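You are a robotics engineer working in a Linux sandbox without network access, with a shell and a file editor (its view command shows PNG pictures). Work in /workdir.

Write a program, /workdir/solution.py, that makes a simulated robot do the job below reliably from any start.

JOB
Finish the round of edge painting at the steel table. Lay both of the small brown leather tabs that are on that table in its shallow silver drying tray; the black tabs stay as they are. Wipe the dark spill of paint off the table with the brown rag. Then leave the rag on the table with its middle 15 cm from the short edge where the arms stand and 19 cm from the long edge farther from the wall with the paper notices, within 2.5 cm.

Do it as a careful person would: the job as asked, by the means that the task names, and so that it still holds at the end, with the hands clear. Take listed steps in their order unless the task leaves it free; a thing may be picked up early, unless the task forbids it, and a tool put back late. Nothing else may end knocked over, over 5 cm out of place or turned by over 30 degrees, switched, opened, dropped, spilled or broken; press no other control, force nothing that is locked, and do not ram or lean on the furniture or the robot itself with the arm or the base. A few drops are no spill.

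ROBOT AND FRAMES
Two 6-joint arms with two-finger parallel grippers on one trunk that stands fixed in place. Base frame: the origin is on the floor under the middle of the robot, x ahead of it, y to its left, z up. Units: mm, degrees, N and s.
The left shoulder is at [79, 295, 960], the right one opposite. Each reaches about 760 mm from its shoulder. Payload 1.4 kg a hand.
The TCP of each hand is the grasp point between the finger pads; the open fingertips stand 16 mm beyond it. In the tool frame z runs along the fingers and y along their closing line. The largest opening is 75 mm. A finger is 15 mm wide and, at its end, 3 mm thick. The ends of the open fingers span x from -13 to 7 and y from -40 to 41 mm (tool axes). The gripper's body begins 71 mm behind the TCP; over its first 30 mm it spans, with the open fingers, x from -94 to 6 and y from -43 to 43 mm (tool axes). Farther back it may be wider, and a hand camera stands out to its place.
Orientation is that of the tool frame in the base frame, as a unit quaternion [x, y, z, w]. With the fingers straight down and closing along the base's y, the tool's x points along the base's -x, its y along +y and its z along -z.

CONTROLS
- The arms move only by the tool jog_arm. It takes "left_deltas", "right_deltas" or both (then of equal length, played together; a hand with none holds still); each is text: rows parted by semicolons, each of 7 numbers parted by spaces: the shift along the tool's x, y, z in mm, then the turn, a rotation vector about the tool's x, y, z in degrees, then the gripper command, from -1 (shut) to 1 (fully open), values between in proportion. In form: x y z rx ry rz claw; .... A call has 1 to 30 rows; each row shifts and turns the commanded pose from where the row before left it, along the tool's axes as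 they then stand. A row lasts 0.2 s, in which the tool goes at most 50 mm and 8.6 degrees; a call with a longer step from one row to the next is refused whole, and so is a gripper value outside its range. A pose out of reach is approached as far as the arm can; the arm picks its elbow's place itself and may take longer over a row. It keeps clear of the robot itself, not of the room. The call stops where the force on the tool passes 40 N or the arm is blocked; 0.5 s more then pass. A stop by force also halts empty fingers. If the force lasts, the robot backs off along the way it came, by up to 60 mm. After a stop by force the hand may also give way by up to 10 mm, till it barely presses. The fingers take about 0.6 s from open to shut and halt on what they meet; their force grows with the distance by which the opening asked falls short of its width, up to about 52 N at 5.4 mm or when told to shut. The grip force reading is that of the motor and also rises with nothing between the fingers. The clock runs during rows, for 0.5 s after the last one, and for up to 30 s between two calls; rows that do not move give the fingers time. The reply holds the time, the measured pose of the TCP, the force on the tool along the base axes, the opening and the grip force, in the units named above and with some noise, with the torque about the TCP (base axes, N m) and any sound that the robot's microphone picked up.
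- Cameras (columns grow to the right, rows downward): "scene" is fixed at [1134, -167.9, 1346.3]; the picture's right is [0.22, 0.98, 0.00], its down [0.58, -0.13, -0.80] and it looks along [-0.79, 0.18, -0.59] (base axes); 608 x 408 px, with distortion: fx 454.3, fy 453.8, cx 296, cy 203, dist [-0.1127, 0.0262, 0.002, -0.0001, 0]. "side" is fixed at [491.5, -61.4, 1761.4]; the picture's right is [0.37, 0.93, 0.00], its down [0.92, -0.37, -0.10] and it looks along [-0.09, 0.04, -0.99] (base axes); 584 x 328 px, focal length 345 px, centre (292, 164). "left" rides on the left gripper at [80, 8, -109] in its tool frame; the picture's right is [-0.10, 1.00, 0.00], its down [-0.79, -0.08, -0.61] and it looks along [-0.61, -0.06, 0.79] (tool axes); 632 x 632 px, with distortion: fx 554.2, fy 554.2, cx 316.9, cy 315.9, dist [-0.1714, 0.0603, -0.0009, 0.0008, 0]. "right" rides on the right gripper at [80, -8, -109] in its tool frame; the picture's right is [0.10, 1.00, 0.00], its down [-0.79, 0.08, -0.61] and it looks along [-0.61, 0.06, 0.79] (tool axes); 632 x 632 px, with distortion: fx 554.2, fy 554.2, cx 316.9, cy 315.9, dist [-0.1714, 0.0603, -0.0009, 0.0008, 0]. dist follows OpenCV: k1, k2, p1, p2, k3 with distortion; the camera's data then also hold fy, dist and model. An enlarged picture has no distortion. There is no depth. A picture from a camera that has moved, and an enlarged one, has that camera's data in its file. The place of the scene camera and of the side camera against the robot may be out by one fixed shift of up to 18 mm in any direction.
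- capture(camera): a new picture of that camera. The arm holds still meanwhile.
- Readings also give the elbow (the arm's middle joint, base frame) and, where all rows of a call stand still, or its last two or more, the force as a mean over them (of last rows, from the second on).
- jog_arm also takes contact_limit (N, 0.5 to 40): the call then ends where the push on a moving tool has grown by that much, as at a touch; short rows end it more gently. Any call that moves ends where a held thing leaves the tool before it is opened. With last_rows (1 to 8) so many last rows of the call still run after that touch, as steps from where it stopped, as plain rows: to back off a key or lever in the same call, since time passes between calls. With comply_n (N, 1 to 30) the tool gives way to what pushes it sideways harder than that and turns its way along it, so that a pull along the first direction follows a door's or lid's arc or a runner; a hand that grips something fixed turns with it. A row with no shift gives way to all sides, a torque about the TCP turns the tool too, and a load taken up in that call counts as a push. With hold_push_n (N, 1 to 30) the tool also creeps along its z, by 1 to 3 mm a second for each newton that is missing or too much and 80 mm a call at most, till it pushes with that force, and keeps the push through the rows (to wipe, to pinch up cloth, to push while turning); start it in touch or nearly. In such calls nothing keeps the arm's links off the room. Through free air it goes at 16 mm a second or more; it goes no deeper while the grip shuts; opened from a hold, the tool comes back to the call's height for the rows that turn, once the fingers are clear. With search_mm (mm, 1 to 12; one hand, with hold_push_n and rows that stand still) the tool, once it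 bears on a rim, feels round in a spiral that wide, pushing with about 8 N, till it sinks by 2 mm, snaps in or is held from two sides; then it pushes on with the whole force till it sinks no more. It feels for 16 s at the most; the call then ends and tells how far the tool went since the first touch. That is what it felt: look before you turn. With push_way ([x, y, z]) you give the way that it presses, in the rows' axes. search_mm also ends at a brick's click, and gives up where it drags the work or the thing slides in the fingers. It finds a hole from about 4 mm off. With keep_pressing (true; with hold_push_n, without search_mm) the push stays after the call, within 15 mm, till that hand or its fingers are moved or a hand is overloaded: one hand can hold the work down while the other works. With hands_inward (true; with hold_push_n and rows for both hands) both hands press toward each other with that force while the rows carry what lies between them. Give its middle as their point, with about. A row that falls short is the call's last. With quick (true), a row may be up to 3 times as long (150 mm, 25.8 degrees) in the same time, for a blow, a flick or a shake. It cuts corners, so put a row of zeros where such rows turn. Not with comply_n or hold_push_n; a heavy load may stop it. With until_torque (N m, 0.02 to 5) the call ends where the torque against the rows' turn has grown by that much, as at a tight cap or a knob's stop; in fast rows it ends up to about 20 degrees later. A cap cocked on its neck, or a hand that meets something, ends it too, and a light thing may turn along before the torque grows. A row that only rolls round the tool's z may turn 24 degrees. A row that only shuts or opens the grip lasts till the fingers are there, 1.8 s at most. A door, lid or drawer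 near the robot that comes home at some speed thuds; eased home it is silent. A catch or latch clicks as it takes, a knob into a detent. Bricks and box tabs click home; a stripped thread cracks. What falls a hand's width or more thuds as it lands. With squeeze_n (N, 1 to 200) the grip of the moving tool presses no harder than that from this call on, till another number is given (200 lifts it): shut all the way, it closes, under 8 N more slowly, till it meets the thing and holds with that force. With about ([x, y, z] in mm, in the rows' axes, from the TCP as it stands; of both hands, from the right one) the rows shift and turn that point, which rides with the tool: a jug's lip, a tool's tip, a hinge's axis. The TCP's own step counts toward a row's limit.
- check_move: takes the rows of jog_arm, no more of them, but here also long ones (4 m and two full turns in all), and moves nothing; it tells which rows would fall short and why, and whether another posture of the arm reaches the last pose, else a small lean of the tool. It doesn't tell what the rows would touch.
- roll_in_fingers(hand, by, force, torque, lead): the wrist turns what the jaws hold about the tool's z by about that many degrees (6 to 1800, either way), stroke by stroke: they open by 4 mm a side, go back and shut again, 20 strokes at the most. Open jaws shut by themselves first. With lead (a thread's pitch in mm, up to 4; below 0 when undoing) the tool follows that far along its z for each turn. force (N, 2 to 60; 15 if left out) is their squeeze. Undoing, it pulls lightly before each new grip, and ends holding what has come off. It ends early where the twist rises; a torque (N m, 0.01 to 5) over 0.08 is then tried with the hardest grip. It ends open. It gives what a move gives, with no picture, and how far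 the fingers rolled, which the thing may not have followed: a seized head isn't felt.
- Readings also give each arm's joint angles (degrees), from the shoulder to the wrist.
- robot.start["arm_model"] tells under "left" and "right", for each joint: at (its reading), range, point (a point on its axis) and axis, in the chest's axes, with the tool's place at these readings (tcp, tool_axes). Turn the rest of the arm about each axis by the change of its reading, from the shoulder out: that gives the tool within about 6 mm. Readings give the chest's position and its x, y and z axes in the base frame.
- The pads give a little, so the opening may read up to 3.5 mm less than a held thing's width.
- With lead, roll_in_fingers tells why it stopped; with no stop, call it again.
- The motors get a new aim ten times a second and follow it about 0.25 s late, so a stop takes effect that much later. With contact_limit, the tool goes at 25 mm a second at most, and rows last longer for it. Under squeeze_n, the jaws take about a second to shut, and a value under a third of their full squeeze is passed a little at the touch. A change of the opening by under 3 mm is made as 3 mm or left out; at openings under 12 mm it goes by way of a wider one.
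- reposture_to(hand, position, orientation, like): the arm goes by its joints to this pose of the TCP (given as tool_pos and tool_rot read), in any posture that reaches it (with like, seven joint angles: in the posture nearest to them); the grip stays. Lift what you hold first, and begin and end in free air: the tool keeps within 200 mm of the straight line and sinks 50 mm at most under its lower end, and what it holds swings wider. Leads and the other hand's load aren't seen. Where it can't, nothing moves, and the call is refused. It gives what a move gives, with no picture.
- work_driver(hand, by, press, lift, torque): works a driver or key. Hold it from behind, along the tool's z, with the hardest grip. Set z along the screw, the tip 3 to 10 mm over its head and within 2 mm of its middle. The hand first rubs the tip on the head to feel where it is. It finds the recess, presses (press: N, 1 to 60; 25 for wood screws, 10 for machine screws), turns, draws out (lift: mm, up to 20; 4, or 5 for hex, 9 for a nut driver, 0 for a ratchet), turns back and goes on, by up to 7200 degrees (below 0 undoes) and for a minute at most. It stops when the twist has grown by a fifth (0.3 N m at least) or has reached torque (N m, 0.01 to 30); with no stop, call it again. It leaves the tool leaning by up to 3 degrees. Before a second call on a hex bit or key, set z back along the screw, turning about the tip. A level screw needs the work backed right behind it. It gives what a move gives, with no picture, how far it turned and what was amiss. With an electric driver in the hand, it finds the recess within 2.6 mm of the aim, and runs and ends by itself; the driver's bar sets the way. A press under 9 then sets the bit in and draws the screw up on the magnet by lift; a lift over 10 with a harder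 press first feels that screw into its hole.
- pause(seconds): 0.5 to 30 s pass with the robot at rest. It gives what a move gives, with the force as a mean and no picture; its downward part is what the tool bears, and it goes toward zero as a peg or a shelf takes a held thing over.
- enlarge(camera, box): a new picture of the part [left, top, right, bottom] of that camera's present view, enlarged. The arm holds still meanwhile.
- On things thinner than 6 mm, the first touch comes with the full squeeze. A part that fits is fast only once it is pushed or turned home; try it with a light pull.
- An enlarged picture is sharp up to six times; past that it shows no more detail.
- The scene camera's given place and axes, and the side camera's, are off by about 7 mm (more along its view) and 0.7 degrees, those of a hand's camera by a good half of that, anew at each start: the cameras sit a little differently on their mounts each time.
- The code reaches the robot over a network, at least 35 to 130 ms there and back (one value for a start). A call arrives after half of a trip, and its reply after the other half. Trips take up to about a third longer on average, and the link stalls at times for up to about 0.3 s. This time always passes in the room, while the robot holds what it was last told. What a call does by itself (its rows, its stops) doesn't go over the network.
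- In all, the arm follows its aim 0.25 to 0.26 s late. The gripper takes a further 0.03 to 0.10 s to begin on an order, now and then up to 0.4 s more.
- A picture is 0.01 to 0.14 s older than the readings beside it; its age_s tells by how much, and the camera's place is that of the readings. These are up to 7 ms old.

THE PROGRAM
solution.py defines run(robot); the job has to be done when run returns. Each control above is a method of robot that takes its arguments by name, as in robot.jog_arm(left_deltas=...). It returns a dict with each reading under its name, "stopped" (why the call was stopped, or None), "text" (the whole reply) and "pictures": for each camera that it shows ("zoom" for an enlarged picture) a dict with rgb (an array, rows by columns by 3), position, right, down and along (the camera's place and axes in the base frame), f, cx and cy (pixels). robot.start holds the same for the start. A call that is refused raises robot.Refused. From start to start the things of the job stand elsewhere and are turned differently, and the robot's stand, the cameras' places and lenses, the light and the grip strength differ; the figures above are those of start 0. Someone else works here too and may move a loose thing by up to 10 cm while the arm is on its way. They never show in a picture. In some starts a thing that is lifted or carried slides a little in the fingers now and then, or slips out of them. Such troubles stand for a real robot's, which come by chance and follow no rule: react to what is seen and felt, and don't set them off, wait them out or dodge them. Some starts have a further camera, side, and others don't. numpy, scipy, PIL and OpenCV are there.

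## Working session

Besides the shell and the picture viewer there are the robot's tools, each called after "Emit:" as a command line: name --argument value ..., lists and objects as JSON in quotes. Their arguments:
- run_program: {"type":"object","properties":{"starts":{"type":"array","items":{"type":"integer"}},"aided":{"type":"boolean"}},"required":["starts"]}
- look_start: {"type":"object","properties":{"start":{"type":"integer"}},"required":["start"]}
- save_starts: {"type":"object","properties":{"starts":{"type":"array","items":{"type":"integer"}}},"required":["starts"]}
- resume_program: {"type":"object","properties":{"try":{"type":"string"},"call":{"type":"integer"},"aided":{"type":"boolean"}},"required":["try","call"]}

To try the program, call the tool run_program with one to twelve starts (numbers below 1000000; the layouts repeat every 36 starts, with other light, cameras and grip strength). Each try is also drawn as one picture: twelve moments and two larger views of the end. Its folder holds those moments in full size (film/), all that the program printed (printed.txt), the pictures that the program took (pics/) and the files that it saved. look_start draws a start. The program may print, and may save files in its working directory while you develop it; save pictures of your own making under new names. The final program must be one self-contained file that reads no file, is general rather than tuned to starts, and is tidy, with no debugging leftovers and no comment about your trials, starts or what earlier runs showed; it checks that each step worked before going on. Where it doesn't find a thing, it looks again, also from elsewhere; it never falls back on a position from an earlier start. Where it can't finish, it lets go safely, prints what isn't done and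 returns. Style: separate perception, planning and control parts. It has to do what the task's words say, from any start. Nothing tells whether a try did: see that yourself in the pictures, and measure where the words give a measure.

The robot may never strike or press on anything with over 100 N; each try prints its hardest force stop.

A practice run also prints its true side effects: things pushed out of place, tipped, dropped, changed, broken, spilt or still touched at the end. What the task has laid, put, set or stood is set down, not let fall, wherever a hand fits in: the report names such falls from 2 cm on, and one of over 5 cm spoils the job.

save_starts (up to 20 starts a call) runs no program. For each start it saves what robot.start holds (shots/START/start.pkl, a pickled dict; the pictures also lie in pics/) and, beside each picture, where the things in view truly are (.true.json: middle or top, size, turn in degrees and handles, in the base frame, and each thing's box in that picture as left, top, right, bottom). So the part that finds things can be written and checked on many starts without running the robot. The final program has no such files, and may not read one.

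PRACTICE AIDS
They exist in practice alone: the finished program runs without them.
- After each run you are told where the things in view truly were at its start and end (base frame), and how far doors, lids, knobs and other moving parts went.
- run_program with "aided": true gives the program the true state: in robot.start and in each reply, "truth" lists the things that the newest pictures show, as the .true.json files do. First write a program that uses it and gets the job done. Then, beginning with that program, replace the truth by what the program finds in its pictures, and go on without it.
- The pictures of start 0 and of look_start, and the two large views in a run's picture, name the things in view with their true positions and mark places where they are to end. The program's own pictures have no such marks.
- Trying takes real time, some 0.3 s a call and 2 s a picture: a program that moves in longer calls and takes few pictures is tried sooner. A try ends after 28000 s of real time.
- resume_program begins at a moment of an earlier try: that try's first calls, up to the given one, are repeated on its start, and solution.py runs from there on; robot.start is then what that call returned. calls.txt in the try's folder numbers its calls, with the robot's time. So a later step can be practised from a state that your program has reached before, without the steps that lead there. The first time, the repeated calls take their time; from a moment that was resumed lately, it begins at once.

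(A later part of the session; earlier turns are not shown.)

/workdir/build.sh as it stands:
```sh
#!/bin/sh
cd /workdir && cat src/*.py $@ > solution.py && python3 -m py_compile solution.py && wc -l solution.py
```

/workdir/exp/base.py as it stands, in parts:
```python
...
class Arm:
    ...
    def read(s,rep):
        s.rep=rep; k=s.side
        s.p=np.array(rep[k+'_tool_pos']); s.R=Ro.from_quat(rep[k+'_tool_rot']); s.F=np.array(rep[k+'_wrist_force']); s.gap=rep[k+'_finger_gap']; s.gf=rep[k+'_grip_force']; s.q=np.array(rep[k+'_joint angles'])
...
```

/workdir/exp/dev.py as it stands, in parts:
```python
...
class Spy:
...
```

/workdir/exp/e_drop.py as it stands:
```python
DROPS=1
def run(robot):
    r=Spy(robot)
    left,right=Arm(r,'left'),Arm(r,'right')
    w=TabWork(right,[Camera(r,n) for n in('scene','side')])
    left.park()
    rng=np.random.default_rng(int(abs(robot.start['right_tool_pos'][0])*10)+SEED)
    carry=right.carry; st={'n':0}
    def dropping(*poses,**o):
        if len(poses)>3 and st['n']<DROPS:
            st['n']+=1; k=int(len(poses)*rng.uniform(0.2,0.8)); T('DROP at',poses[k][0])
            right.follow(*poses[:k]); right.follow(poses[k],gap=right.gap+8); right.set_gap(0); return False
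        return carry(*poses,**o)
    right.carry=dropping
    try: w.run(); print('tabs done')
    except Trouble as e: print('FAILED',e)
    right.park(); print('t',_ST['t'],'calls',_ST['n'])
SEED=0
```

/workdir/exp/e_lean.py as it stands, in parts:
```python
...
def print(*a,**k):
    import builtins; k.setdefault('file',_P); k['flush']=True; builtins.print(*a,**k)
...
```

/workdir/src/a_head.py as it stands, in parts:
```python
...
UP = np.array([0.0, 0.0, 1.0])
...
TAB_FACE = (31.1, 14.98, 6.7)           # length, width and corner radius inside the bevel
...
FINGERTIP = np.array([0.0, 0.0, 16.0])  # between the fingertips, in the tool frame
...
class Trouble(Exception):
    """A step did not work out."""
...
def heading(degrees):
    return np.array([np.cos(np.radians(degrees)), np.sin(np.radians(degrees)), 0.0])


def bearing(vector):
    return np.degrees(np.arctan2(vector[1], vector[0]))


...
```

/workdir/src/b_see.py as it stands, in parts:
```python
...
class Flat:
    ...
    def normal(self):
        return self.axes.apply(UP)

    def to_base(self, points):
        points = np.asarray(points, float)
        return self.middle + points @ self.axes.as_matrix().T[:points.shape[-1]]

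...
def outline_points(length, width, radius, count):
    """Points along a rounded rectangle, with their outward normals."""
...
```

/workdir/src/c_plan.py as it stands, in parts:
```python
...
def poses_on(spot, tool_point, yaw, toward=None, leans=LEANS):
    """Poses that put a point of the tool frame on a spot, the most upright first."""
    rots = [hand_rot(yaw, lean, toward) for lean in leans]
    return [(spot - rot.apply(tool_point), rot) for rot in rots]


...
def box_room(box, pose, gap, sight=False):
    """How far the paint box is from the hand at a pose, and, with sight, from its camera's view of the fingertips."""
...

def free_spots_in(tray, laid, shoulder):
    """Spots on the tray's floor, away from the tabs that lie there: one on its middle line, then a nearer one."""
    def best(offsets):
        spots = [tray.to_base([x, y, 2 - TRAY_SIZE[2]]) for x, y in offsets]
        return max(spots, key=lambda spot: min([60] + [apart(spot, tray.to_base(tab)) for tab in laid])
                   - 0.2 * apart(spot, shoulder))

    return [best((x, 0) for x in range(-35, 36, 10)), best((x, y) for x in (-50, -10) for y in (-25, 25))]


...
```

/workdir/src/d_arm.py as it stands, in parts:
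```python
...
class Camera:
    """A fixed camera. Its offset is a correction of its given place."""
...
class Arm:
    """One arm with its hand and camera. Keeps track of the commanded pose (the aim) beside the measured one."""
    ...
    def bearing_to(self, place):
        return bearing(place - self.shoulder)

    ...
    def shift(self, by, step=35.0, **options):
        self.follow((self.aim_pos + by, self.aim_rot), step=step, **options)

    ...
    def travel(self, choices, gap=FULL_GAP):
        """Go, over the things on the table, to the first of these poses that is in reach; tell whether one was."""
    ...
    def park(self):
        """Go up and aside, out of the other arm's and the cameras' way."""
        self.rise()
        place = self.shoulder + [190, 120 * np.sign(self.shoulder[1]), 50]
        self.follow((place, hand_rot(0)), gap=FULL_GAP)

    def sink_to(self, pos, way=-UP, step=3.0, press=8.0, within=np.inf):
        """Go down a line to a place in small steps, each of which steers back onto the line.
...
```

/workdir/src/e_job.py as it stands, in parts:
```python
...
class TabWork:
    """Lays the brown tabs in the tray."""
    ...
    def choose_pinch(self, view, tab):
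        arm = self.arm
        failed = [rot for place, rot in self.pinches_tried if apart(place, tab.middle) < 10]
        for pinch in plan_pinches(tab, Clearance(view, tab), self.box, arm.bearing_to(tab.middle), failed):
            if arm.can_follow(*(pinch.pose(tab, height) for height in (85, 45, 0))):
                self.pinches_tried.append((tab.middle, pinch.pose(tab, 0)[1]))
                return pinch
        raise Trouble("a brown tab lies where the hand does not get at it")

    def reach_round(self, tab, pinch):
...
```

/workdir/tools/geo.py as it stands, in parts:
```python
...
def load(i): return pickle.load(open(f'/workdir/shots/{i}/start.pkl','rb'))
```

Emit:
run_program --starts '[0,2,3,4,9,12,14,15]' --aided true

```text
start 0: the program ran to its end; ended at 218 s after 243 calls; force stops 0; side effects: none; picture: runs/032_start0/film.png
truly, at the start (base frame, mm): leather tab middle [392.0, -85.0, 751.0], turned -90.0 degrees; drying tray middle [600.0, -245.0, 758.0], turned 0.0 degrees; leather tab middle [410.0, -10.0, 751.0], turned 156.0 degrees; wiping rag middle [436.0, 143.0, 760.0], its own corners [[357.0, 187.0, 759.0], [362.0, 91.0, 762.0], [510.0, 70.0, 757.0], [502.0, 163.0, 760.0]], 39% lying open; pink paint box flap middle [364.0, -152.0, 807.0], turned to -0.0 degrees (shut 0.0, open 115.0); edge paint box middle [360.0, -194.0, 788.0], turned -95.0 degrees; pink box roller middle [358.0, -224.0, 794.0], turned to 0.0 degrees (shut 0.0, open 360.0); leather tab middle [340.0, -68.0, 751.0], turned -58.0 degrees; leather tab middle [324.0, 7.0, 751.0], turned -88.0 degrees; leather tab middle [347.0, 14.0, 751.0], turned -66.0 degrees; round bamboo stand middle [374.0, -199.0, 759.0], turned -90.0 degrees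; leather tab middle [370.0, 3.0, 751.0], turned -68.0 degrees; leather tab middle [419.0, -96.0, 754.0], turned -45.0 degrees; leather tab middle [425.0, -118.0, 755.0], turned -63.0 degrees; leather tab middle [423.0, -82.0, 753.0], turned -13.0 degrees; leather tab middle [432.0, -76.0, 759.0], turned 2.0 degrees
truly, at the end (base frame, mm): leather tab middle [633.0, -251.0, 753.0], turned -174.0 degrees; drying tray middle [600.0, -249.0, 758.0], turned 0.0 degrees; leather tab middle [565.0, -253.0, 753.0], turned -171.0 degrees; wiping rag middle [436.0, 143.0, 760.0], its own corners [[357.0, 187.0, 759.0], [362.0, 91.0, 762.0], [510.0, 70.0, 757.0], [502.0, 163.0, 760.0]], 39% lying open; pink box roller middle [358.0, -224.0, 794.0], turned to 0.0 degrees (shut 0.0, open 360.0); edge paint box middle [360.0, -194.0, 788.0], turned -95.0 degrees; round bamboo stand middle [374.0, -199.0, 759.0], turned -90.0 degrees; pink paint box flap middle [364.0, -152.0, 807.0], turned to -0.0 degrees (shut 0.0, open 115.0); leather tab middle [444.0, -139.0, 755.0], turned -31.0 degrees; leather tab middle [460.0, -144.0, 761.0], turned 11.0 degrees; leather tab middle [422.0, -120.0, 754.0], turned -51.0 degrees; leather tab middle [470.0, -153.0, 753.0], turned 18.0 degrees; leather tab middle [484.0, -165.0, 753.0], turned -29.0 degrees; leather tab middle [473.0, -146.0, 759.0], turned -12.0 degrees; leather tab middle [439.0, -123.0, 752.0], turned 10.0 degrees; leather tab middle [466.0, -123.0, 759.0], turned -11.0 degrees
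truly, parts that move: pink paint box flap turns from 0 (shut) to 115 (open) degrees: -0 at the start, -0 to -0 on the way, -0 at the end; pink box roller turns from 0 (shut) to 360 (open) degrees: 0 at the start, 0 to 0 on the way, 0 at the end
Tabs: the tab slipped out of the fingers.
tabs done
t 218.4 calls 243

start 2: the program ran to its end; ended at 238 s after 274 calls; force stops 0; side effects: none; picture: runs/032_start2/film.png
truly, at the start (base frame, mm): leather tab middle [392.0, -35.0, 751.0], turned -90.0 degrees; drying tray middle [600.0, -195.0, 758.0], turned 0.0 degrees; leather tab middle [416.0, 43.0, 751.0], turned -160.0 degrees; wiping rag middle [436.0, 193.0, 760.0], its own corners [[357.0, 237.0, 759.0], [362.0, 141.0, 762.0], [510.0, 120.0, 757.0], [502.0, 213.0, 760.0]], 39% lying open; steel table top [930.0, 130.0, 750.0], turned -90.0 degrees; pink paint box flap middle [364.0, -102.0, 807.0], turned to -0.0 degrees (shut 0.0, open 115.0); edge paint box middle [360.0, -144.0, 788.0], turned -95.0 degrees; pink box roller middle [358.0, -174.0, 794.0], turned to 0.0 degrees (shut 0.0, open 360.0); leather tab middle [340.0, -18.0, 751.0], turned -58.0 degrees; round bamboo stand middle [374.0, -149.0, 759.0], turned -90.0 degrees; leather tab middle [419.0, -46.0, 754.0], turned -45.0 degrees; leather tab middle [425.0, -68.0, 755.0], turned -63.0 degrees; leather tab middle [423.0, -32.0, 753.0], turned -13.0 degrees; leather tab middle [432.0, -26.0, 759.0], turned 2.0 degrees; leather tab middle [429.0, -28.0, 755.0], turned -7.0 degrees; leather tab middle [443.0, -49.0, 759.0], turned -43.0 degrees
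truly, at the end (base frame, mm): leather tab middle [567.0, -202.0, 753.0], turned -166.0 degrees; drying tray middle [602.0, -203.0, 758.0], turned 0.0 degrees; leather tab middle [634.0, -203.0, 753.0], turned -166.0 degrees; wiping rag middle [436.0, 193.0, 760.0], its own corners [[357.0, 237.0, 759.0], [362.0, 141.0, 762.0], [510.0, 120.0, 757.0], [502.0, 213.0, 760.0]], 39% lying open; steel table top [930.0, 130.0, 750.0], turned -90.0 degrees; pink box roller middle [358.0, -174.0, 794.0], turned to 0.0 degrees (shut 0.0, open 360.0); edge paint box middle [360.0, -144.0, 788.0], turned -95.0 degrees; round bamboo stand middle [374.0, -149.0, 759.0], turned -90.0 degrees; pink paint box flap middle [364.0, -102.0, 807.0], turned to -0.0 degrees (shut 0.0, open 115.0); leather tab middle [347.0, 64.0, 751.0], turned -66.0 degrees; leather tab middle [324.0, 57.0, 751.0], turned -88.0 degrees; leather tab middle [468.0, -107.0, 752.0], turned 21.0 degrees; leather tab middle [484.0, -117.0, 753.0], turned -23.0 degrees; leather tab middle [462.0, -96.0, 760.0], turned 16.0 degrees; leather tab middle [444.0, -88.0, 755.0], turned -35.0 degrees; leather tab middle [370.0, 53.0, 751.0], turned -68.0 degrees
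truly, parts that move: pink paint box flap turns from 0 (shut) to 115 (open) degrees: -0 at the start, -0 to -0 on the way, -0 at the end; pink box roller turns from 0 (shut) to 360 (open) degrees: 0 at the start, 0 to 0 on the way, 0 at the end
Tabs: the tab slipped out of the fingers.
tabs done
t 237.9 calls 274

start 3: the program ran to its end; ended at 216 s after 222 calls; force stops 0; side effects: none; picture: runs/032_start3/film.png
truly, at the start (base frame, mm): leather tab middle [329.0, -135.0, 751.0], turned 94.0 degrees; drying tray middle [550.0, -295.0, 758.0], turned 0.0 degrees; leather tab middle [372.0, -65.0, 751.0], turned -90.0 degrees; wiping rag middle [386.0, 93.0, 760.0], its own corners [[307.0, 137.0, 759.0], [312.0, 41.0, 762.0], [460.0, 20.0, 757.0], [452.0, 113.0, 760.0]], 39% lying open; steel table top [880.0, 30.0, 750.0], turned -90.0 degrees; pink paint box flap middle [314.0, -202.0, 807.0], turned to -0.0 degrees (shut 0.0, open 115.0); leather tab middle [382.0, -125.0, 759.0], turned 2.0 degrees; leather tab middle [393.0, -148.0, 759.0], turned -43.0 degrees; leather tab middle [379.0, -128.0, 755.0], turned -7.0 degrees; leather tab middle [391.0, -145.0, 756.0], turned 31.0 degrees; leather tab middle [369.0, -146.0, 754.0], turned -45.0 degrees; leather tab middle [393.0, -125.0, 756.0], turned 56.0 degrees; leather tab middle [375.0, -168.0, 755.0], turned -63.0 degrees; leather tab middle [373.0, -132.0, 753.0], turned -13.0 degrees; leather tab middle [384.0, -156.0, 752.0], turned 20.0 degrees; leather tab middle [391.0, -94.0, 758.0], turned 54.0 degrees
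truly, at the end (base frame, mm): leather tab middle [580.0, -299.0, 753.0], turned -1.0 degrees; drying tray middle [550.0, -302.0, 758.0], turned 0.0 degrees; leather tab middle [516.0, -303.0, 753.0], turned 179.0 degrees; wiping rag middle [386.0, 93.0, 760.0], its own corners [[307.0, 137.0, 759.0], [312.0, 41.0, 762.0], [460.0, 20.0, 757.0], [452.0, 113.0, 760.0]], 39% lying open; steel table top [880.0, 30.0, 750.0], turned -90.0 degrees; pink box roller middle [308.0, -274.0, 794.0], turned to 0.0 degrees (shut 0.0, open 360.0); edge paint box middle [310.0, -244.0, 788.0], turned -95.0 degrees; pink paint box flap middle [314.0, -202.0, 807.0], turned to -0.0 degrees (shut 0.0, open 115.0); round bamboo stand middle [324.0, -248.0, 759.0], turned -90.0 degrees; leather tab middle [410.0, -194.0, 761.0], turned 11.0 degrees; leather tab middle [394.0, -187.0, 755.0], turned -35.0 degrees; leather tab middle [420.0, -203.0, 753.0], turned 18.0 degrees; leather tab middle [434.0, -214.0, 753.0], turned -29.0 degrees; leather tab middle [423.0, -196.0, 759.0], turned -12.0 degrees; leather tab middle [375.0, -168.0, 755.0], turned -61.0 degrees; leather tab middle [389.0, -173.0, 752.0], turned 10.0 degrees
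truly, parts that move: pink paint box flap turns from 0 (shut) to 115 (open) degrees: -0 at the start, -0 to -0 on the way, -0 at the end; pink box roller turns from 0 (shut) to 360 (open) degrees: 0 at the start, 0 to 0 on the way, 0 at the end
Tabs: the tab slipped out of the fingers.
tabs done
t 215.7 calls 222

start 4: the program ran to its end; ended at 217 s after 224 calls; force stops 0; side effects: none; picture: runs/032_start4/film.png
truly, at the start (base frame, mm): leather tab middle [318.0, -26.0, 751.0], turned -73.0 degrees; drying tray middle [550.0, -195.0, 758.0], turned 0.0 degrees; leather tab middle [372.0, 35.0, 751.0], turned -90.0 degrees; wiping rag middle [386.0, 193.0, 760.0], its own corners [[307.0, 237.0, 759.0], [312.0, 141.0, 762.0], [460.0, 120.0, 757.0], [452.0, 213.0, 760.0]], 39% lying open; steel table top [880.0, 130.0, 750.0], turned -90.0 degrees; pink paint box flap middle [314.0, -102.0, 807.0], turned to -0.0 degrees (shut 0.0, open 115.0); edge paint box middle [310.0, -144.0, 788.0], turned -95.0 degrees; pink box roller middle [308.0, -174.0, 794.0], turned to 0.0 degrees (shut 0.0, open 360.0); leather tab middle [290.0, -18.0, 751.0], turned -58.0 degrees; round bamboo stand middle [324.0, -149.0, 759.0], turned -90.0 degrees; leather tab middle [369.0, -46.0, 754.0], turned -45.0 degrees; leather tab middle [375.0, -68.0, 755.0], turned -63.0 degrees; leather tab middle [297.0, 64.0, 751.0], turned -66.0 degrees; leather tab middle [382.0, -26.0, 759.0], turned 2.0 degrees; leather tab middle [373.0, -32.0, 753.0], turned -13.0 degrees; leather tab middle [379.0, -28.0, 755.0], turned -7.0 degrees
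truly, at the end (base frame, mm): leather tab middle [581.0, -202.0, 753.0], turned -80.0 degrees; drying tray middle [551.0, -203.0, 758.0], turned 0.0 degrees; leather tab middle [513.0, -204.0, 753.0], turned -170.0 degrees; wiping rag middle [386.0, 193.0, 760.0], its own corners [[307.0, 237.0, 759.0], [312.0, 141.0, 762.0], [460.0, 120.0, 757.0], [452.0, 213.0, 760.0]], 39% lying open; steel table top [880.0, 130.0, 750.0], turned -90.0 degrees; pink box roller middle [308.0, -174.0, 794.0], turned to 0.0 degrees (shut 0.0, open 360.0); edge paint box middle [310.0, -144.0, 788.0], turned -95.0 degrees; round bamboo stand middle [324.0, -149.0, 759.0], turned -90.0 degrees; pink paint box flap middle [314.0, -102.0, 807.0], turned to -0.0 degrees (shut 0.0, open 115.0); leather tab middle [434.0, -114.0, 753.0], turned -29.0 degrees; leather tab middle [410.0, -94.0, 761.0], turned 11.0 degrees; leather tab middle [449.0, 126.0, 751.0], turned -45.0 degrees; leather tab middle [394.0, -87.0, 755.0], turned -34.0 degrees; leather tab middle [297.0, 64.0, 751.0], turned -66.0 degrees; leather tab middle [423.0, -96.0, 759.0], turned -12.0 degrees; leather tab middle [274.0, 57.0, 751.0], turned -88.0 degrees
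truly, parts that move: pink paint box flap turns from 0 (shut) to 115 (open) degrees: -0 at the start, -0 to -0 on the way, -0 at the end; pink box roller turns from 0 (shut) to 360 (open) degrees: 0 at the start, 0 to 0 on the way, 0 at the end
Tabs: the tab slipped out of the fingers.
tabs done
t 216.5 calls 224

start 9: the program ran to its end; ended at 279 s after 305 calls; force stops 0; side effects: none; picture: runs/032_start9/film.png
truly, at the start (base frame, mm): leather tab middle [372.0, -31.0, 751.0], turned -72.0 degrees; drying tray middle [600.0, -195.0, 758.0], turned 0.0 degrees; leather tab middle [422.0, 35.0, 751.0], turned -90.0 degrees; wiping rag middle [436.0, 193.0, 760.0], its own corners [[357.0, 237.0, 759.0], [362.0, 141.0, 762.0], [510.0, 120.0, 757.0], [502.0, 213.0, 760.0]], 39% lying open; steel table top [930.0, 130.0, 750.0], turned -90.0 degrees; pink paint box flap middle [364.0, -102.0, 807.0], turned to -0.0 degrees (shut 0.0, open 115.0); edge paint box middle [360.0, -144.0, 788.0], turned -95.0 degrees; pink box roller middle [358.0, -174.0, 794.0], turned to 0.0 degrees (shut 0.0, open 360.0); round bamboo stand middle [374.0, -149.0, 759.0], turned -90.0 degrees; leather tab middle [340.0, -18.0, 751.0], turned -58.0 degrees; leather tab middle [425.0, -68.0, 755.0], turned -63.0 degrees; leather tab middle [419.0, -46.0, 754.0], turned -45.0 degrees; leather tab middle [423.0, -32.0, 753.0], turned -13.0 degrees; leather tab middle [434.0, -56.0, 752.0], turned 20.0 degrees; leather tab middle [432.0, -26.0, 759.0], turned 2.0 degrees; leather tab middle [443.0, -49.0, 759.0], turned -43.0 degrees
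truly, at the end (base frame, mm): leather tab middle [579.0, -194.0, 753.0], turned -167.0 degrees; drying tray middle [600.0, -195.0, 758.0], turned 0.0 degrees; leather tab middle [631.0, -198.0, 753.0], turned -168.0 degrees; wiping rag middle [436.0, 193.0, 760.0], its own corners [[357.0, 237.0, 759.0], [362.0, 141.0, 762.0], [510.0, 120.0, 757.0], [502.0, 213.0, 760.0]], 39% lying open; steel table top [930.0, 130.0, 750.0], turned -90.0 degrees; pink box roller middle [358.0, -174.0, 794.0], turned to 0.0 degrees (shut 0.0, open 360.0); edge paint box middle [360.0, -144.0, 788.0], turned -95.0 degrees; round bamboo stand middle [374.0, -149.0, 759.0], turned -90.0 degrees; pink paint box flap middle [364.0, -102.0, 807.0], turned to -0.0 degrees (shut 0.0, open 115.0); leather tab middle [347.0, 64.0, 751.0], turned -66.0 degrees; leather tab middle [324.0, 57.0, 751.0], turned -88.0 degrees; leather tab middle [460.0, -94.0, 761.0], turned 11.0 degrees; leather tab middle [484.0, -114.0, 753.0], turned -30.0 degrees; leather tab middle [444.0, -87.0, 755.0], turned -35.0 degrees; leather tab middle [470.0, -103.0, 753.0], turned 18.0 degrees; leather tab middle [370.0, 53.0, 751.0], turned -68.0 degrees
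truly, parts that move: pink paint box flap turns from 0 (shut) to 115 (open) degrees: -0 at the start, -0 to -0 on the way, -0 at the end; pink box roller turns from 0 (shut) to 360 (open) degrees: 0 at the start, 0 to 0 on the way, 0 at the end
Tabs: the fingers missed the tab.
Tabs: the tab slipped out of the fingers.
tabs done
t 278.7 calls 305

start 12: the program ran to its end; ended at 198 s after 527 calls; force stops 0; side effects: leather tab was let fall 2 cm into its place; picture: runs/032_start12/film.png
truly, at the start (base frame, mm): leather tab middle [442.0, -135.0, 751.0], turned -90.0 degrees; drying tray middle [650.0, -295.0, 758.0], turned 0.0 degrees; leather tab middle [466.0, -58.0, 751.0], turned 145.0 degrees; wiping rag middle [486.0, 93.0, 760.0], its own corners [[407.0, 137.0, 759.0], [412.0, 41.0, 762.0], [560.0, 20.0, 757.0], [552.0, 113.0, 760.0]], 39% lying open; steel table top [980.0, 30.0, 750.0], turned -90.0 degrees; pink paint box flap middle [414.0, -202.0, 807.0], turned to -0.0 degrees (shut 0.0, open 115.0); leather tab middle [390.0, -118.0, 751.0], turned -58.0 degrees; leather tab middle [374.0, -43.0, 751.0], turned -88.0 degrees; edge paint box middle [410.0, -244.0, 788.0], turned -95.0 degrees; leather tab middle [396.0, -36.0, 751.0], turned -66.0 degrees; pink box roller middle [408.0, -274.0, 794.0], turned to 0.0 degrees (shut 0.0, open 360.0); leather tab middle [420.0, -47.0, 751.0], turned -68.0 degrees; leather tab middle [469.0, -146.0, 754.0], turned -45.0 degrees; leather tab middle [482.0, -126.0, 759.0], turned 2.0 degrees; leather tab middle [473.0, -132.0, 753.0], turned -13.0 degrees; leather tab middle [476.0, -102.0, 754.0], turned 37.0 degrees
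truly, at the end (base frame, mm): leather tab middle [442.0, -135.0, 751.0], turned -90.0 degrees; drying tray middle [650.0, -295.0, 758.0], turned 0.0 degrees; leather tab middle [509.0, -138.0, 762.0], turned 164.0 degrees; wiping rag middle [486.0, 93.0, 760.0], its own corners [[407.0, 137.0, 759.0], [412.0, 41.0, 762.0], [560.0, 20.0, 757.0], [552.0, 113.0, 760.0]], 39% lying open; steel table top [980.0, 30.0, 750.0], turned -90.0 degrees; pink box roller middle [408.0, -274.0, 794.0], turned to 0.0 degrees (shut 0.0, open 360.0); edge paint box middle [410.0, -244.0, 788.0], turned -95.0 degrees; pink paint box flap middle [414.0, -202.0, 807.0], turned to -0.0 degrees (shut 0.0, open 115.0); round bamboo stand middle [424.0, -249.0, 759.0], turned -90.0 degrees; leather tab middle [390.0, -118.0, 751.0], turned -58.0 degrees; leather tab middle [494.0, -187.0, 755.0], turned -35.0 degrees; leather tab middle [475.0, -168.0, 755.0], turned -63.0 degrees; leather tab middle [510.0, -194.0, 761.0], turned 11.0 degrees; leather tab middle [489.0, -173.0, 752.0], turned 10.0 degrees; leather tab middle [520.0, -203.0, 753.0], turned 18.0 degrees; leather tab middle [505.0, -187.0, 751.0], turned -1.0 degrees
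truly, parts that move: pink paint box flap turns from 0 (shut) to 115 (open) degrees: -0 at the start, -0 to -0 on the way, -0 at the end; pink box roller turns from 0 (shut) to 360 (open) degrees: 0 at the start, 0 to 0 on the way, 0 at the end
Tabs: the tab slipped out of the fingers.
Tabs: a brown tab lies where the hand does not get at it.
Tabs: a brown tab lies where the hand does not get at it.
Tabs: a brown tab lies where the hand does not get at it.
Tabs: a brown tab lies where the hand does not get at it.
Tabs: a brown tab lies where the hand does not get at it.
Tabs: a brown tab lies where the hand does not get at it.
Tabs: a brown tab lies where the hand does not get at it.
Tabs: a brown tab lies where the hand does not get at it.
Tabs: a brown tab lies where the hand does not get at it.
Tabs: a brown tab lies where the hand does not get at it.
Tabs: a brown tab lies where the hand does not get at it.
Tabs: a brown tab lies where the hand does not get at it.
Tabs: a brown tab lies where the hand does not get at it.
FAILED not both brown tabs are in the tray
t 198.2 calls 527

start 14: the program ran to its end; ended at 348 s after 352 calls; force stops 0; side effects: none; picture: runs/032_start14/film.png
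truly, at the start (base frame, mm): leather tab middle [342.0, -85.0, 751.0], turned -90.0 degrees; drying tray middle [550.0, -245.0, 758.0], turned 0.0 degrees; leather tab middle [366.0, -8.0, 751.0], turned -145.0 degrees; wiping rag middle [386.0, 143.0, 760.0], its own corners [[307.0, 187.0, 759.0], [312.0, 91.0, 762.0], [460.0, 70.0, 757.0], [452.0, 163.0, 760.0]], 39% lying open; steel table top [880.0, 80.0, 750.0], turned -90.0 degrees; pink box roller middle [308.0, -224.0, 794.0], turned to 0.0 degrees (shut 0.0, open 360.0); leather tab middle [449.0, 76.0, 751.0], turned -45.0 degrees; leather tab middle [389.0, 27.0, 751.0], turned -40.0 degrees; leather tab middle [297.0, 14.0, 751.0], turned -66.0 degrees; leather tab middle [320.0, 3.0, 751.0], turned -68.0 degrees; leather tab middle [274.0, 7.0, 751.0], turned -88.0 degrees; leather tab middle [432.0, 30.0, 754.0], turned 33.0 degrees; leather tab middle [420.0, 25.0, 752.0], turned 75.0 degrees; leather tab middle [397.0, 14.0, 753.0], turned -79.0 degrees; leather tab middle [469.0, 42.0, 758.0], turned 1.0 degrees; edge paint box middle [310.0, -194.0, 788.0], turned -95.0 degrees
truly, at the end (base frame, mm): leather tab middle [564.0, -254.0, 753.0], turned -84.0 degrees; drying tray middle [544.0, -255.0, 758.0], turned 2.0 degrees; leather tab middle [502.0, -259.0, 753.0], turned -176.0 degrees; wiping rag middle [386.0, 143.0, 760.0], its own corners [[307.0, 187.0, 759.0], [312.0, 91.0, 762.0], [460.0, 70.0, 757.0], [452.0, 163.0, 760.0]], 39% lying open; steel table top [880.0, 80.0, 750.0], turned -90.0 degrees; pink box roller middle [308.0, -224.0, 794.0], turned to 0.0 degrees (shut 0.0, open 360.0); edge paint box middle [310.0, -194.0, 788.0], turned -95.0 degrees; round bamboo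 stand middle [324.0, -199.0, 759.0], turned -90.0 degrees; pink paint box flap middle [314.0, -152.0, 807.0], turned to -0.0 degrees (shut 0.0, open 115.0); leather tab middle [427.0, -167.0, 753.0], turned -32.0 degrees; leather tab middle [409.0, -143.0, 761.0], turned 12.0 degrees; leather tab middle [394.0, -137.0, 755.0], turned -34.0 degrees; leather tab middle [419.0, -153.0, 753.0], turned 17.0 degrees; leather tab middle [422.0, -145.0, 759.0], turned -11.0 degrees; leather tab middle [375.0, -118.0, 755.0], turned -62.0 degrees; leather tab middle [389.0, -123.0, 752.0], turned 10.0 degrees
truly, parts that move: pink box roller turns from 0 (shut) to 360 (open) degrees: 0 at the start, 0 to 0 on the way, 0 at the end; pink paint box flap turns from 0 (shut) to 115 (open) degrees: -0 at the start, -0 to -0 on the way, -0 at the end
Tabs: the tab slipped out of the fingers.
Tabs: something is in the way over the tab.
Tabs: the fingers did not get down beside the tab.
Tabs: the fingers missed the tab.
tabs done
t 348.2 calls 352

start 15: the program ran to its end; ended at 310 s after 312 calls; force stops 0; side effects: none; picture: runs/032_start15/film.png
truly, at the start (base frame, mm): leather tab middle [324.0, -137.0, 751.0], turned 134.0 degrees; drying tray middle [550.0, -295.0, 758.0], turned 0.0 degrees; leather tab middle [372.0, -65.0, 751.0], turned -90.0 degrees; wiping rag middle [386.0, 93.0, 760.0], its own corners [[307.0, 137.0, 759.0], [312.0, 41.0, 762.0], [460.0, 20.0, 757.0], [452.0, 113.0, 760.0]], 39% lying open; steel table top [880.0, 30.0, 750.0], turned -90.0 degrees; pink paint box flap middle [314.0, -202.0, 807.0], turned to -0.0 degrees (shut 0.0, open 115.0); edge paint box middle [310.0, -244.0, 788.0], turned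 -95.0 degrees; pink box roller middle [308.0, -274.0, 794.0], turned to 0.0 degrees (shut 0.0, open 360.0); leather tab middle [290.0, -118.0, 751.0], turned -58.0 degrees; leather tab middle [382.0, -126.0, 759.0], turned 2.0 degrees; leather tab middle [369.0, -146.0, 754.0], turned -45.0 degrees; leather tab middle [379.0, -128.0, 755.0], turned -7.0 degrees; leather tab middle [375.0, -168.0, 755.0], turned -63.0 degrees; leather tab middle [393.0, -149.0, 759.0], turned -43.0 degrees; leather tab middle [373.0, -132.0, 753.0], turned -13.0 degrees; leather tab middle [449.0, 26.0, 751.0], turned -45.0 degrees
truly, at the end (base frame, mm): leather tab middle [584.0, -296.0, 753.0], turned 87.0 degrees; drying tray middle [553.0, -303.0, 758.0], turned -1.0 degrees; leather tab middle [519.0, -304.0, 753.0], turned 86.0 degrees; wiping rag middle [386.0, 93.0, 760.0], its own corners [[307.0, 137.0, 759.0], [312.0, 41.0, 762.0], [460.0, 20.0, 757.0], [452.0, 113.0, 760.0]], 39% lying open; steel table top [880.0, 30.0, 750.0], turned -90.0 degrees; pink box roller middle [308.0, -274.0, 794.0], turned to 0.0 degrees (shut 0.0, open 360.0); edge paint box middle [310.0, -244.0, 788.0], turned -95.0 degrees; pink paint box flap middle [314.0, -202.0, 807.0], turned to -0.0 degrees (shut 0.0, open 115.0); round bamboo stand middle [324.0, -249.0, 759.0], turned -90.0 degrees; leather tab middle [410.0, -194.0, 761.0], turned 12.0 degrees; leather tab middle [394.0, -187.0, 755.0], turned -34.0 degrees; leather tab middle [430.0, -214.0, 754.0], turned -35.0 degrees; leather tab middle [420.0, -203.0, 753.0], turned 18.0 degrees; leather tab middle [423.0, -196.0, 759.0], turned -11.0 degrees; leather tab middle [375.0, -168.0, 755.0], turned -62.0 degrees; leather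 tab middle [418.0, -185.0, 757.0], turned -88.0 degrees
truly, parts that move: pink paint box flap turns from 0 (shut) to 115 (open) degrees: -0 at the start, -0 to -0 on the way, -0 at the end; pink box roller turns from 0 (shut) to 360 (open) degrees: 0 at the start, 0 to 0 on the way, 0 at the end
Tabs: the tab slipped out of the fingers.
Tabs: something is in the way over the tab.
Tabs: something is in the way over the tab.
tabs done
t 309.7 calls 312
```

```bash
cd /workdir; grep -v "set_gap\|travel" runs/032_start12/trace.txt | cut -c1-170 | sed -n '/DROP/,$p' | head -16; for s in 14 15; do grep -v "set_gap\|travel\|find_tray\|survey\|tabs_in\|let_go\|pick_up TR" runs/032_start$s/trace.txt | cut -c1-130 | sed -n '/DROP/,/carry_over tip.*gap [1-9]/p' | head -42; done
```

```text
[ 75   59.1] DROP at [ 521.5 -165.1  803.4]
[ 78   64.8] carry_over tip [ 523.9 -166.5  782.1] lag [-1.9 -1.3 -5.9] gap 0.0 lean 16
[ 80   67.7] let_go None right tip [ 511.5 -169.1  832. ] lag [-1.8 -0.3 -7.6] gap 0.0 lean 15
[ 85   69.8] find_tray -> Flat([ 638.4 -290.3  766. ] yaw 3 tilt [0. 0.])
[ 85   69.8] tabs_in_tray [] box (array([ 414.7, -227.9,  750. ]), 13107)
[ 94   74.0] fit_tab -> Flat([ 510.2 -138.9  759.4] yaw -40 tilt [-2.5 47.6])
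[ 97   76.5] survey (array([ 412.6, -229.3,  750. ]), 13606)
[115   76.5] choose_pinch TROUBLE a brown tab lies where the hand does not get at it
[115   76.5] pick_up TROUBLE a brown tab lies where the hand does not get at it
[115   76.5] let_go None right tip [ 389.3 -232.2  959.4] lag [ 2.1  1.4 -2.6] gap 75.0 lean 0
[120   79.7] find_tray -> Flat([ 639.5 -293.3  766. ] yaw 3 tilt [0. 0.])
[120   79.7] tabs_in_tray [] box (array([ 412.6, -229.3,  750. ]), 13606)
[129   83.9] fit_tab -> Flat([ 511.3 -140.6  759.1] yaw -39 tilt [-1.7 48.6])
[132   86.6] survey (array([ 411.1, -230.6,  750. ]), 13867)
[150   86.6] choose_pinch TROUBLE a brown tab lies where the hand does not get at it
[150   86.6] pick_up TROUBLE a brown tab lies where the hand does not get at it
[ 62   57.8] DROP at [ 478.7 -199.4  804. ]
[ 65   63.2] carry_over tip [ 479.9 -200.8  790.4] lag [ 1.1 -1.4  2.4] gap 0.0 lean 0
[ 77   71.8] fit_tab -> Flat([ 466.6 -163.7  754.6] yaw 3 tilt [-1.3 -3.7])
[ 81   74.6] choose_pinch Pinch(yaw 0 spot [0. 0.] gap 22.0 m -0.1 lean 0)
[ 84   78.0] fit_tab -> Flat([ 467.  -164.   753.9] yaw 2 tilt [-1.5 -3.2])
[100   96.9] sink_to True right tip [ 466.4 -164.   765.6] lag [ 1.6  0.1 17.6] gap 21.7 lean 3
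[100   96.9] reach_round TROUBLE something is in the way over the tab
[112  105.5] fit_tab -> Flat([ 467.1 -165.1  754.9] yaw 2 tilt [-1.4 -3.5])
[116  108.3] choose_pinch Pinch(yaw 90 spot [-0.  0.] gap 37.0 m -1.8 lean 0)
[119  111.6] fit_tab -> Flat([ 468.2 -162.   755.5] yaw 2 tilt [-1.6 -3.7])
[127  122.6] sink_to False right tip [ 468.6 -163.   765.1] lag [-2.1  0.7  1.9] gap 38.4 lean 2
[129  122.6] fit_tab -> Flat([ 468.2 -160.8  755.4] yaw 3 tilt [-1.6 -3.7])
[129  122.6] is_over True [-1.3 -0.6  9.7] Pinch(yaw 90 spot [-0.  0.] gap 37.0 m -1.5 lean 0)
[140  133.8] sink_to True right tip [ 468.2 -161.8  755.6] lag [1.7 1.7 9. ] gap 38.4 lean 2
[140  133.8] reach_round TROUBLE the fingers did not get down beside the tab
[152  143.8] fit_tab -> Flat([ 466.9 -164.9  754.8] yaw 2 tilt [-1.4 -3.4])
[156  146.6] choose_pinch Pinch(yaw 270 spot [ 0. -0.] gap 37.0 m -1.8 lean 0)
[159  151.1] fit_tab -> Flat([ 465.2 -165.3  752.1] yaw 3 tilt [-2.  -3.3])
[167  162.3] sink_to False right tip [ 465.  -166.5  762.6] lag [2.6 0.5 4.9] gap 38.0 lean 3
[169  162.3] fit_tab -> Flat([ 465.5 -164.5  751.5] yaw 3 tilt [-2.  -3.3])
[169  162.3] is_over True [ 1.3 -0.4 11.1] Pinch(yaw 270 spot [ 0. -0.] gap 37.0 m -1.5 lean 0)
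[182  175.5] sink_to True right tip [ 468.9 -163.6  750.5] lag [16.3  7.9 12.6] gap 38.0 lean 6
[182  175.5] reach_round tip [ 468.9 -163.6  750.5] lag [16.3  7.9 12.6] gap 38.0 lean 6
[196  194.4] fit_tab -> Flat([ 475.6 -165.1  755. ] yaw 3 tilt [-1.9 -4.5])
[200  197.3] choose_pinch Pinch(yaw 0 spot [0. 0.] gap 22.0 m -2.4 lean 6)
[203  200.2] fit_tab -> Flat([ 475.9 -164.6  753.8] yaw 3 tilt [-2.  -4.5])
[214  214.1] sink_to False right tip [ 476.4 -165.2  760.6] lag [-0.5 -0.8  2.6] gap 22.4 lean 8
[216  214.1] fit_tab -> Flat([ 475.9 -161.8  753.1] yaw 3 tilt [-2.  -4.5])
[216  214.1] is_over False [-0.7 -2.8  7.7] Pinch(yaw 0 spot [0. 0.] gap 22.0 m 0.0 lean 6)
[223  221.3] sink_to False right tip [ 477.2 -161.7  759.6] lag [ 0.4 -0.2  3.8] gap 22.4 lean 8
[225  221.3] fit_tab -> Flat([ 476.1 -161.9  753.2] yaw 3 tilt [-2.  -4.5])
[225  221.3] is_over True [0.1 0.5 6.2] Pinch(yaw 0 spot [0. 0.] gap 22.0 m 0.0 lean 6)
[235  231.6] sink_to True right tip [ 476.7 -161.3  751.6] lag [-0.7 -0.5 10.8] gap 22.4 lean 8
[235  231.6] reach_round tip [ 476.7 -161.3  751.6] lag [-0.7 -0.5 10.8] gap 22.4 lean 8
[239  238.0] is_brown_at -> True
[239  238.0] pick_up tip [ 471.8 -162.6  785. ] lag [-5.4  0.3 -8.8] gap 14.4 lean 7
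[241  239.8] carry_over tip [ 499.6 -252.3  790.2] lag [-1.7  2.5  2.2] gap 14.4 lean 0
[ 67   66.0] DROP at [ 489.4 -248.4  804. ]
[ 70   73.5] carry_over tip [ 492.2 -249.1  790.4] lag [ 2.6 -0.5  2.4] gap 0.0 lean 1
[ 83   82.1] fit_tab -> Flat([ 478.2 -217.4  754.6] yaw 28 tilt [-3.1 -2.9])
[ 87   85.1] choose_pinch Pinch(yaw 0 spot [0. 0.] gap 22.0 m -0.1 lean 0)
[ 90   88.0] fit_tab -> Flat([ 478.8 -218.6  753.2] yaw 28 tilt [-2.6 -3.3])
[103  104.2] sink_to False right tip [ 478.9 -219.3  764.6] lag [ 5.3 -0.3 12.5] gap 22.7 lean 1
[105  104.2] fit_tab -> Flat([ 478.  -216.6  753.1] yaw 28 tilt [-2.6 -3.3])
[105  104.2] is_over False [ 0.4 -2.2 11.6] Pinch(yaw 0 spot [0. 0.] gap 22.0 m 0.0 lean 0)
[109  109.2] sink_to True right tip [ 478.5 -217.9  763.5] lag [ 8.7 -3.  25.7] gap 22.6 lean 1
[109  109.2] reach_round TROUBLE something is in the way over the tab
[122  118.2] fit_tab -> Flat([ 478.1 -217.   754.5] yaw 28 tilt [-3.  -2.6])
[126  121.2] choose_pinch Pinch(yaw 270 spot [-0.5  0. ] gap 36.0 m -1.6 lean 0)
[129  124.7] fit_tab -> Flat([ 475.7 -217.9  755.9] yaw 28 tilt [-3.6 -2.9])
[144  142.6] sink_to True right tip [ 475.3 -218.4  767.4] lag [-2.5  0.2 14. ] gap 37.8 lean 4
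[144  142.6] reach_round TROUBLE something is in the way over the tab
[157  152.0] fit_tab -> Flat([ 478.4 -218.   754.8] yaw 28 tilt [-2.9 -2.8])
[161  155.0] choose_pinch Pinch(yaw 90 spot [-0.5  0. ] gap 36.0 m -1.7 lean 0)
[164  159.2] fit_tab -> Flat([ 480.7 -212.8  755.8] yaw 27 tilt [-3.1 -3.8])
[179  177.3] sink_to False right tip [ 481.4 -213.3  754.3] lag [-2.1 -2.   1.1] gap 37.7 lean 4
[181  177.3] fit_tab -> Flat([ 479.8 -210.9  755.5] yaw 28 tilt [-3.1 -3.8])
[181  177.3] is_over False [-2.3 -0.3 -1.2] Pinch(yaw 90 spot [-0.  0.] gap 37.0 m -1.5 lean 0)
[193  189.7] sink_to False right tip [ 481.6 -210.9  753.7] lag [10.7  2.2  5. ] gap 37.6 lean 6
[195  189.7] fit_tab -> Flat([ 480.  -210.1  755.6] yaw 26 tilt [-3.1 -3.8])
[195  189.7] is_over True [-0.7 -0.4 -2. ] Pinch(yaw 90 spot [-0.  0.] gap 37.0 m -1.5 lean 0)
[200  195.1] sink_to True right tip [ 481.6 -210.2  753.4] lag [12.9  1.8 12.3] gap 37.7 lean 7
[200  195.1] reach_round tip [ 481.6 -210.2  753.4] lag [12.9  1.8 12.3] gap 37.7 lean 7
[204  201.6] is_brown_at -> True
[204  201.6] pick_up tip [ 470.1 -216.3  784. ] lag [-5.2 -2.9 -9.8] gap 30.1 lean 3
[206  206.2] carry_over tip [ 518.1 -300.2  790.7] lag [ 1.1 -2.   2.7] gap 30.1 lean 1
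```

```bash
cd /workdir; python3 - <<'E'
p='src/c_plan.py'
s=open(p).read()
s=s.replace('''def free_spots_in(''','''def stroke_over(tab):
    """A line for the shut fingertips that pushes the top of a steeply standing tab the way it leans."""
    top = max(tab.to_base(outline_points(*TAB_FACE, 60)[0]), key=lambda point: point[2])
    way = -heading(bearing(tab.normal))
    return top - 4 * UP - 14 * way, top - 4 * UP + 12 * way


def free_spots_in(''')
open(p,'w').write(s)
p='src/e_job.py'
s=open(p).read()
s=s.replace('''        raise Trouble("a brown tab lies where the hand does not get at it")
''','''        if tab.normal[2] < np.cos(np.radians(30)):
            self.lay_flatter(tab)
            raise Trouble("a brown tab stood too steeply to be taken")
        raise Trouble("a brown tab lies where the hand does not get at it")

    def lay_flatter(self, tab):
        arm = self.arm
        start, end = stroke_over(tab)
        poses = poses_on(start + 25 * UP, FINGERTIP, arm.bearing_to(start))
        if arm.travel([pose for pose in poses if box_room(self.box, pose, 40) > 0], gap=0):
            if not arm.sink_to(arm.pos + start - arm.tip, press=6.0, within=1.5):
                arm.shift(end - start, step=4.0)
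''')
open(p,'w').write(s)
E
./build.sh exp/dev.py exp/e_drop.py
```

```text
1329 solution.py
```

Emit:
run_program --starts '[12]' --aided true

```text
start 12: the program ran to its end; ended at 219 s after 270 calls; force stops 0; side effects: none; picture: runs/033_start12/film.png
truly, at the start (base frame, mm): leather tab middle [442.0, -135.0, 751.0], turned -90.0 degrees; drying tray middle [650.0, -295.0, 758.0], turned 0.0 degrees; leather tab middle [466.0, -58.0, 751.0], turned 145.0 degrees; wiping rag middle [486.0, 93.0, 760.0], its own corners [[407.0, 137.0, 759.0], [412.0, 41.0, 762.0], [560.0, 20.0, 757.0], [552.0, 113.0, 760.0]], 39% lying open; steel table top [980.0, 30.0, 750.0], turned -90.0 degrees; pink paint box flap middle [414.0, -202.0, 807.0], turned to -0.0 degrees (shut 0.0, open 115.0); leather tab middle [390.0, -118.0, 751.0], turned -58.0 degrees; leather tab middle [374.0, -43.0, 751.0], turned -88.0 degrees; edge paint box middle [410.0, -244.0, 788.0], turned -95.0 degrees; leather tab middle [396.0, -36.0, 751.0], turned -66.0 degrees; pink box roller middle [408.0, -274.0, 794.0], turned to 0.0 degrees (shut 0.0, open 360.0); leather tab middle [420.0, -47.0, 751.0], turned -68.0 degrees; leather tab middle [469.0, -146.0, 754.0], turned -45.0 degrees; leather tab middle [482.0, -126.0, 759.0], turned 2.0 degrees; leather tab middle [473.0, -132.0, 753.0], turned -13.0 degrees; leather tab middle [476.0, -102.0, 754.0], turned 37.0 degrees
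truly, at the end (base frame, mm): leather tab middle [654.0, -293.0, 753.0], turned 179.0 degrees; drying tray middle [650.0, -296.0, 758.0], turned 0.0 degrees; leather tab middle [596.0, -293.0, 753.0], turned 179.0 degrees; wiping rag middle [486.0, 93.0, 760.0], its own corners [[407.0, 137.0, 759.0], [412.0, 41.0, 762.0], [560.0, 20.0, 757.0], [552.0, 113.0, 760.0]], 39% lying open; steel table top [980.0, 30.0, 750.0], turned -90.0 degrees; pink box roller middle [408.0, -274.0, 794.0], turned to 0.0 degrees (shut 0.0, open 360.0); edge paint box middle [410.0, -244.0, 788.0], turned -95.0 degrees; pink paint box flap middle [414.0, -202.0, 807.0], turned to -0.0 degrees (shut 0.0, open 115.0); round bamboo stand middle [424.0, -249.0, 759.0], turned -90.0 degrees; leather tab middle [494.0, -188.0, 755.0], turned -35.0 degrees; leather tab middle [390.0, -118.0, 751.0], turned -58.0 degrees; leather tab middle [475.0, -168.0, 756.0], turned -62.0 degrees; leather tab middle [510.0, -194.0, 761.0], turned 11.0 degrees; leather tab middle [489.0, -173.0, 752.0], turned 10.0 degrees; leather tab middle [520.0, -203.0, 753.0], turned 18.0 degrees; leather tab middle [505.0, -187.0, 751.0], turned -1.0 degrees
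truly, parts that move: pink paint box flap turns from 0 (shut) to 115 (open) degrees: -0 at the start, -0 to -0 on the way, -0 at the end; pink box roller turns from 0 (shut) to 360 (open) degrees: 0 at the start, 0 to 0 on the way, 0 at the end
Tabs: the tab slipped out of the fingers.
tabs done
t 219.1 calls 270
```

```bash
cd /workdir; python3 - <<'E'
import pickle
s=pickle.load(open('shots/12/start.pkl','rb'))
open('exp/e_res.py','w').write(f'''
def run(robot):
    r=Spy(robot); r.start=dict(robot.start); r.start.setdefault('arm_model',{ {k:{'point':s['arm_model'][k]['point']} for k in('left','right')} !r}); r.start.setdefault('chest position',[0,0,960])
    right=Arm(r,'right')
    w=TabWork(right,[Camera(r,n) for n in('scene','side')])
    try: w.run(); print('tabs done')
    except Trouble as e: print('FAILED',e)
    right.park(); print('t',_ST['t'],'calls',_ST['n'])
''')
E
./build.sh exp/dev.py exp/e_res.py; awk '$2>64 && $2<71' runs/032_start12/calls.txt
```

```text
1319 solution.py
78 64.8 s jog_arm
79 66.5 s jog_arm
80 67.7 s jog_arm
81 67.7 s check_move
82 67.8 s check_move
83 67.8 s check_move
84 69.8 s jog_arm
85 69.8 s capture
86 70.2 s check_move
87 70.3 s check_move
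```

Emit:
resume_program --try "runs/032_start12" --call 84 --aided true

```text
start 12: the program ran to its end; ended at 218 s after 183 calls; force stops 0; side effects: none; picture: runs/034_start12/film.png
truly, at the start (base frame, mm): leather tab middle [442.0, -135.0, 751.0], turned -90.0 degrees; drying tray middle [650.0, -295.0, 758.0], turned 0.0 degrees; leather tab middle [466.0, -58.0, 751.0], turned 145.0 degrees; wiping rag middle [486.0, 93.0, 760.0], its own corners [[407.0, 137.0, 759.0], [412.0, 41.0, 762.0], [560.0, 20.0, 757.0], [552.0, 113.0, 760.0]], 39% lying open; steel table top [980.0, 30.0, 750.0], turned -90.0 degrees; pink paint box flap middle [414.0, -202.0, 807.0], turned to -0.0 degrees (shut 0.0, open 115.0); leather tab middle [390.0, -118.0, 751.0], turned -58.0 degrees; leather tab middle [374.0, -43.0, 751.0], turned -88.0 degrees; edge paint box middle [410.0, -244.0, 788.0], turned -95.0 degrees; leather tab middle [396.0, -36.0, 751.0], turned -66.0 degrees; pink box roller middle [408.0, -274.0, 794.0], turned to 0.0 degrees (shut 0.0, open 360.0); leather tab middle [420.0, -47.0, 751.0], turned -68.0 degrees; leather tab middle [469.0, -146.0, 754.0], turned -45.0 degrees; leather tab middle [482.0, -126.0, 759.0], turned 2.0 degrees; leather tab middle [473.0, -132.0, 753.0], turned -13.0 degrees; leather tab middle [476.0, -102.0, 754.0], turned 37.0 degrees
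truly, at the end (base frame, mm): leather tab middle [604.0, -288.0, 753.0], turned 180.0 degrees; drying tray middle [651.0, -295.0, 758.0], turned 0.0 degrees; leather tab middle [667.0, -285.0, 753.0], turned 179.0 degrees; wiping rag middle [486.0, 93.0, 760.0], its own corners [[407.0, 137.0, 759.0], [412.0, 41.0, 762.0], [560.0, 20.0, 757.0], [552.0, 113.0, 760.0]], 39% lying open; steel table top [980.0, 30.0, 750.0], turned -90.0 degrees; pink box roller middle [408.0, -274.0, 794.0], turned to 0.0 degrees (shut 0.0, open 360.0); edge paint box middle [410.0, -244.0, 788.0], turned -95.0 degrees; pink paint box flap middle [414.0, -202.0, 807.0], turned to -0.0 degrees (shut 0.0, open 115.0); round bamboo stand middle [424.0, -249.0, 759.0], turned -90.0 degrees; leather tab middle [473.0, -170.0, 755.0], turned -57.0 degrees; leather tab middle [494.0, -189.0, 754.0], turned -34.0 degrees; leather tab middle [390.0, -118.0, 751.0], turned -58.0 degrees; leather tab middle [510.0, -194.0, 761.0], turned 11.0 degrees; leather tab middle [489.0, -173.0, 752.0], turned 10.0 degrees; leather tab middle [520.0, -203.0, 753.0], turned 18.0 degrees; leather tab middle [466.0, -149.0, 754.0], turned -45.0 degrees
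truly, parts that move: pink paint box flap turns from 0 (shut) to 115 (open) degrees: -0 at the start, -0 to -0 on the way, -0 at the end; pink box roller turns from 0 (shut) to 360 (open) degrees: 0 at the start, 0 to 0 on the way, 0 at the end
tabs done
t 218.0 calls 183
```

```bash
cd /workdir; grep -v "set_gap\|travel\|find_tray\|survey\|tabs_in\|let_go" runs/034_start12/trace.txt | cut -c1-130 | head -16
```

```text
[  9   75.9] measure_camera_offset -> [-1.  -0.8 -3.4]
[ 17   82.6] fit_tab -> Flat([ 439.  -141.   754.5] yaw -88 tilt [1.7 1.4])
[ 19   82.6] fit_tab -> Flat([ 441.9 -138.7  754.5] yaw -88 tilt [0.1 0. ])
[ 32   90.4] choose_pinch Pinch(yaw 180 spot [-0. -0.] gap 22.0 m -0.6 lean -12)
[ 35   93.9] fit_tab -> Flat([ 443.  -137.9  755.8] yaw -88 tilt [1.3 0.8])
[ 42  103.5] sink_to False right tip [ 442.9 -140.2  765.6] lag [0.1 4.  1.2] gap 23.5 lean 11
[ 44  103.5] fit_tab -> Flat([ 443.8 -138.7  755.4] yaw -88 tilt [1.3 0.8])
[ 44  103.5] is_over False [1.1 1.3 9.7] Pinch(yaw 180 spot [-0. -0.] gap 22.0 m 0.0 lean -12)
[ 46  105.7] sink_to False right tip [ 444.1 -141.   763.9] lag [-0.2  4.8  2.7] gap 23.5 lean 11
[ 48  105.7] fit_tab -> Flat([ 444.1 -139.2  755.1] yaw -88 tilt [1.3 0.8])
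[ 48  105.7] is_over True [0.8 0.5 8.2] Pinch(yaw 180 spot [-0. -0.] gap 22.0 m 0.0 lean -12)
[ 60  117.5] sink_to True right tip [ 445.1 -141.7  753.1] lag [0.6 3.2 9.9] gap 23.5 lean 12
[ 60  117.5] reach_round tip [ 445.1 -141.7  753.1] lag [0.6 3.2 9.9] gap 23.5 lean 12
[ 64  123.5] is_brown_at -> True
[ 64  123.5] pick_up tip [ 443.9 -143.7  782.6] lag [ -4.   -1.7 -11.5] gap 14.3 lean 13
[ 75  128.2] carry_over tip [ 602.5 -288.9  788.9] lag [1.8 2.4 0.9] gap 14.3 lean 19
```

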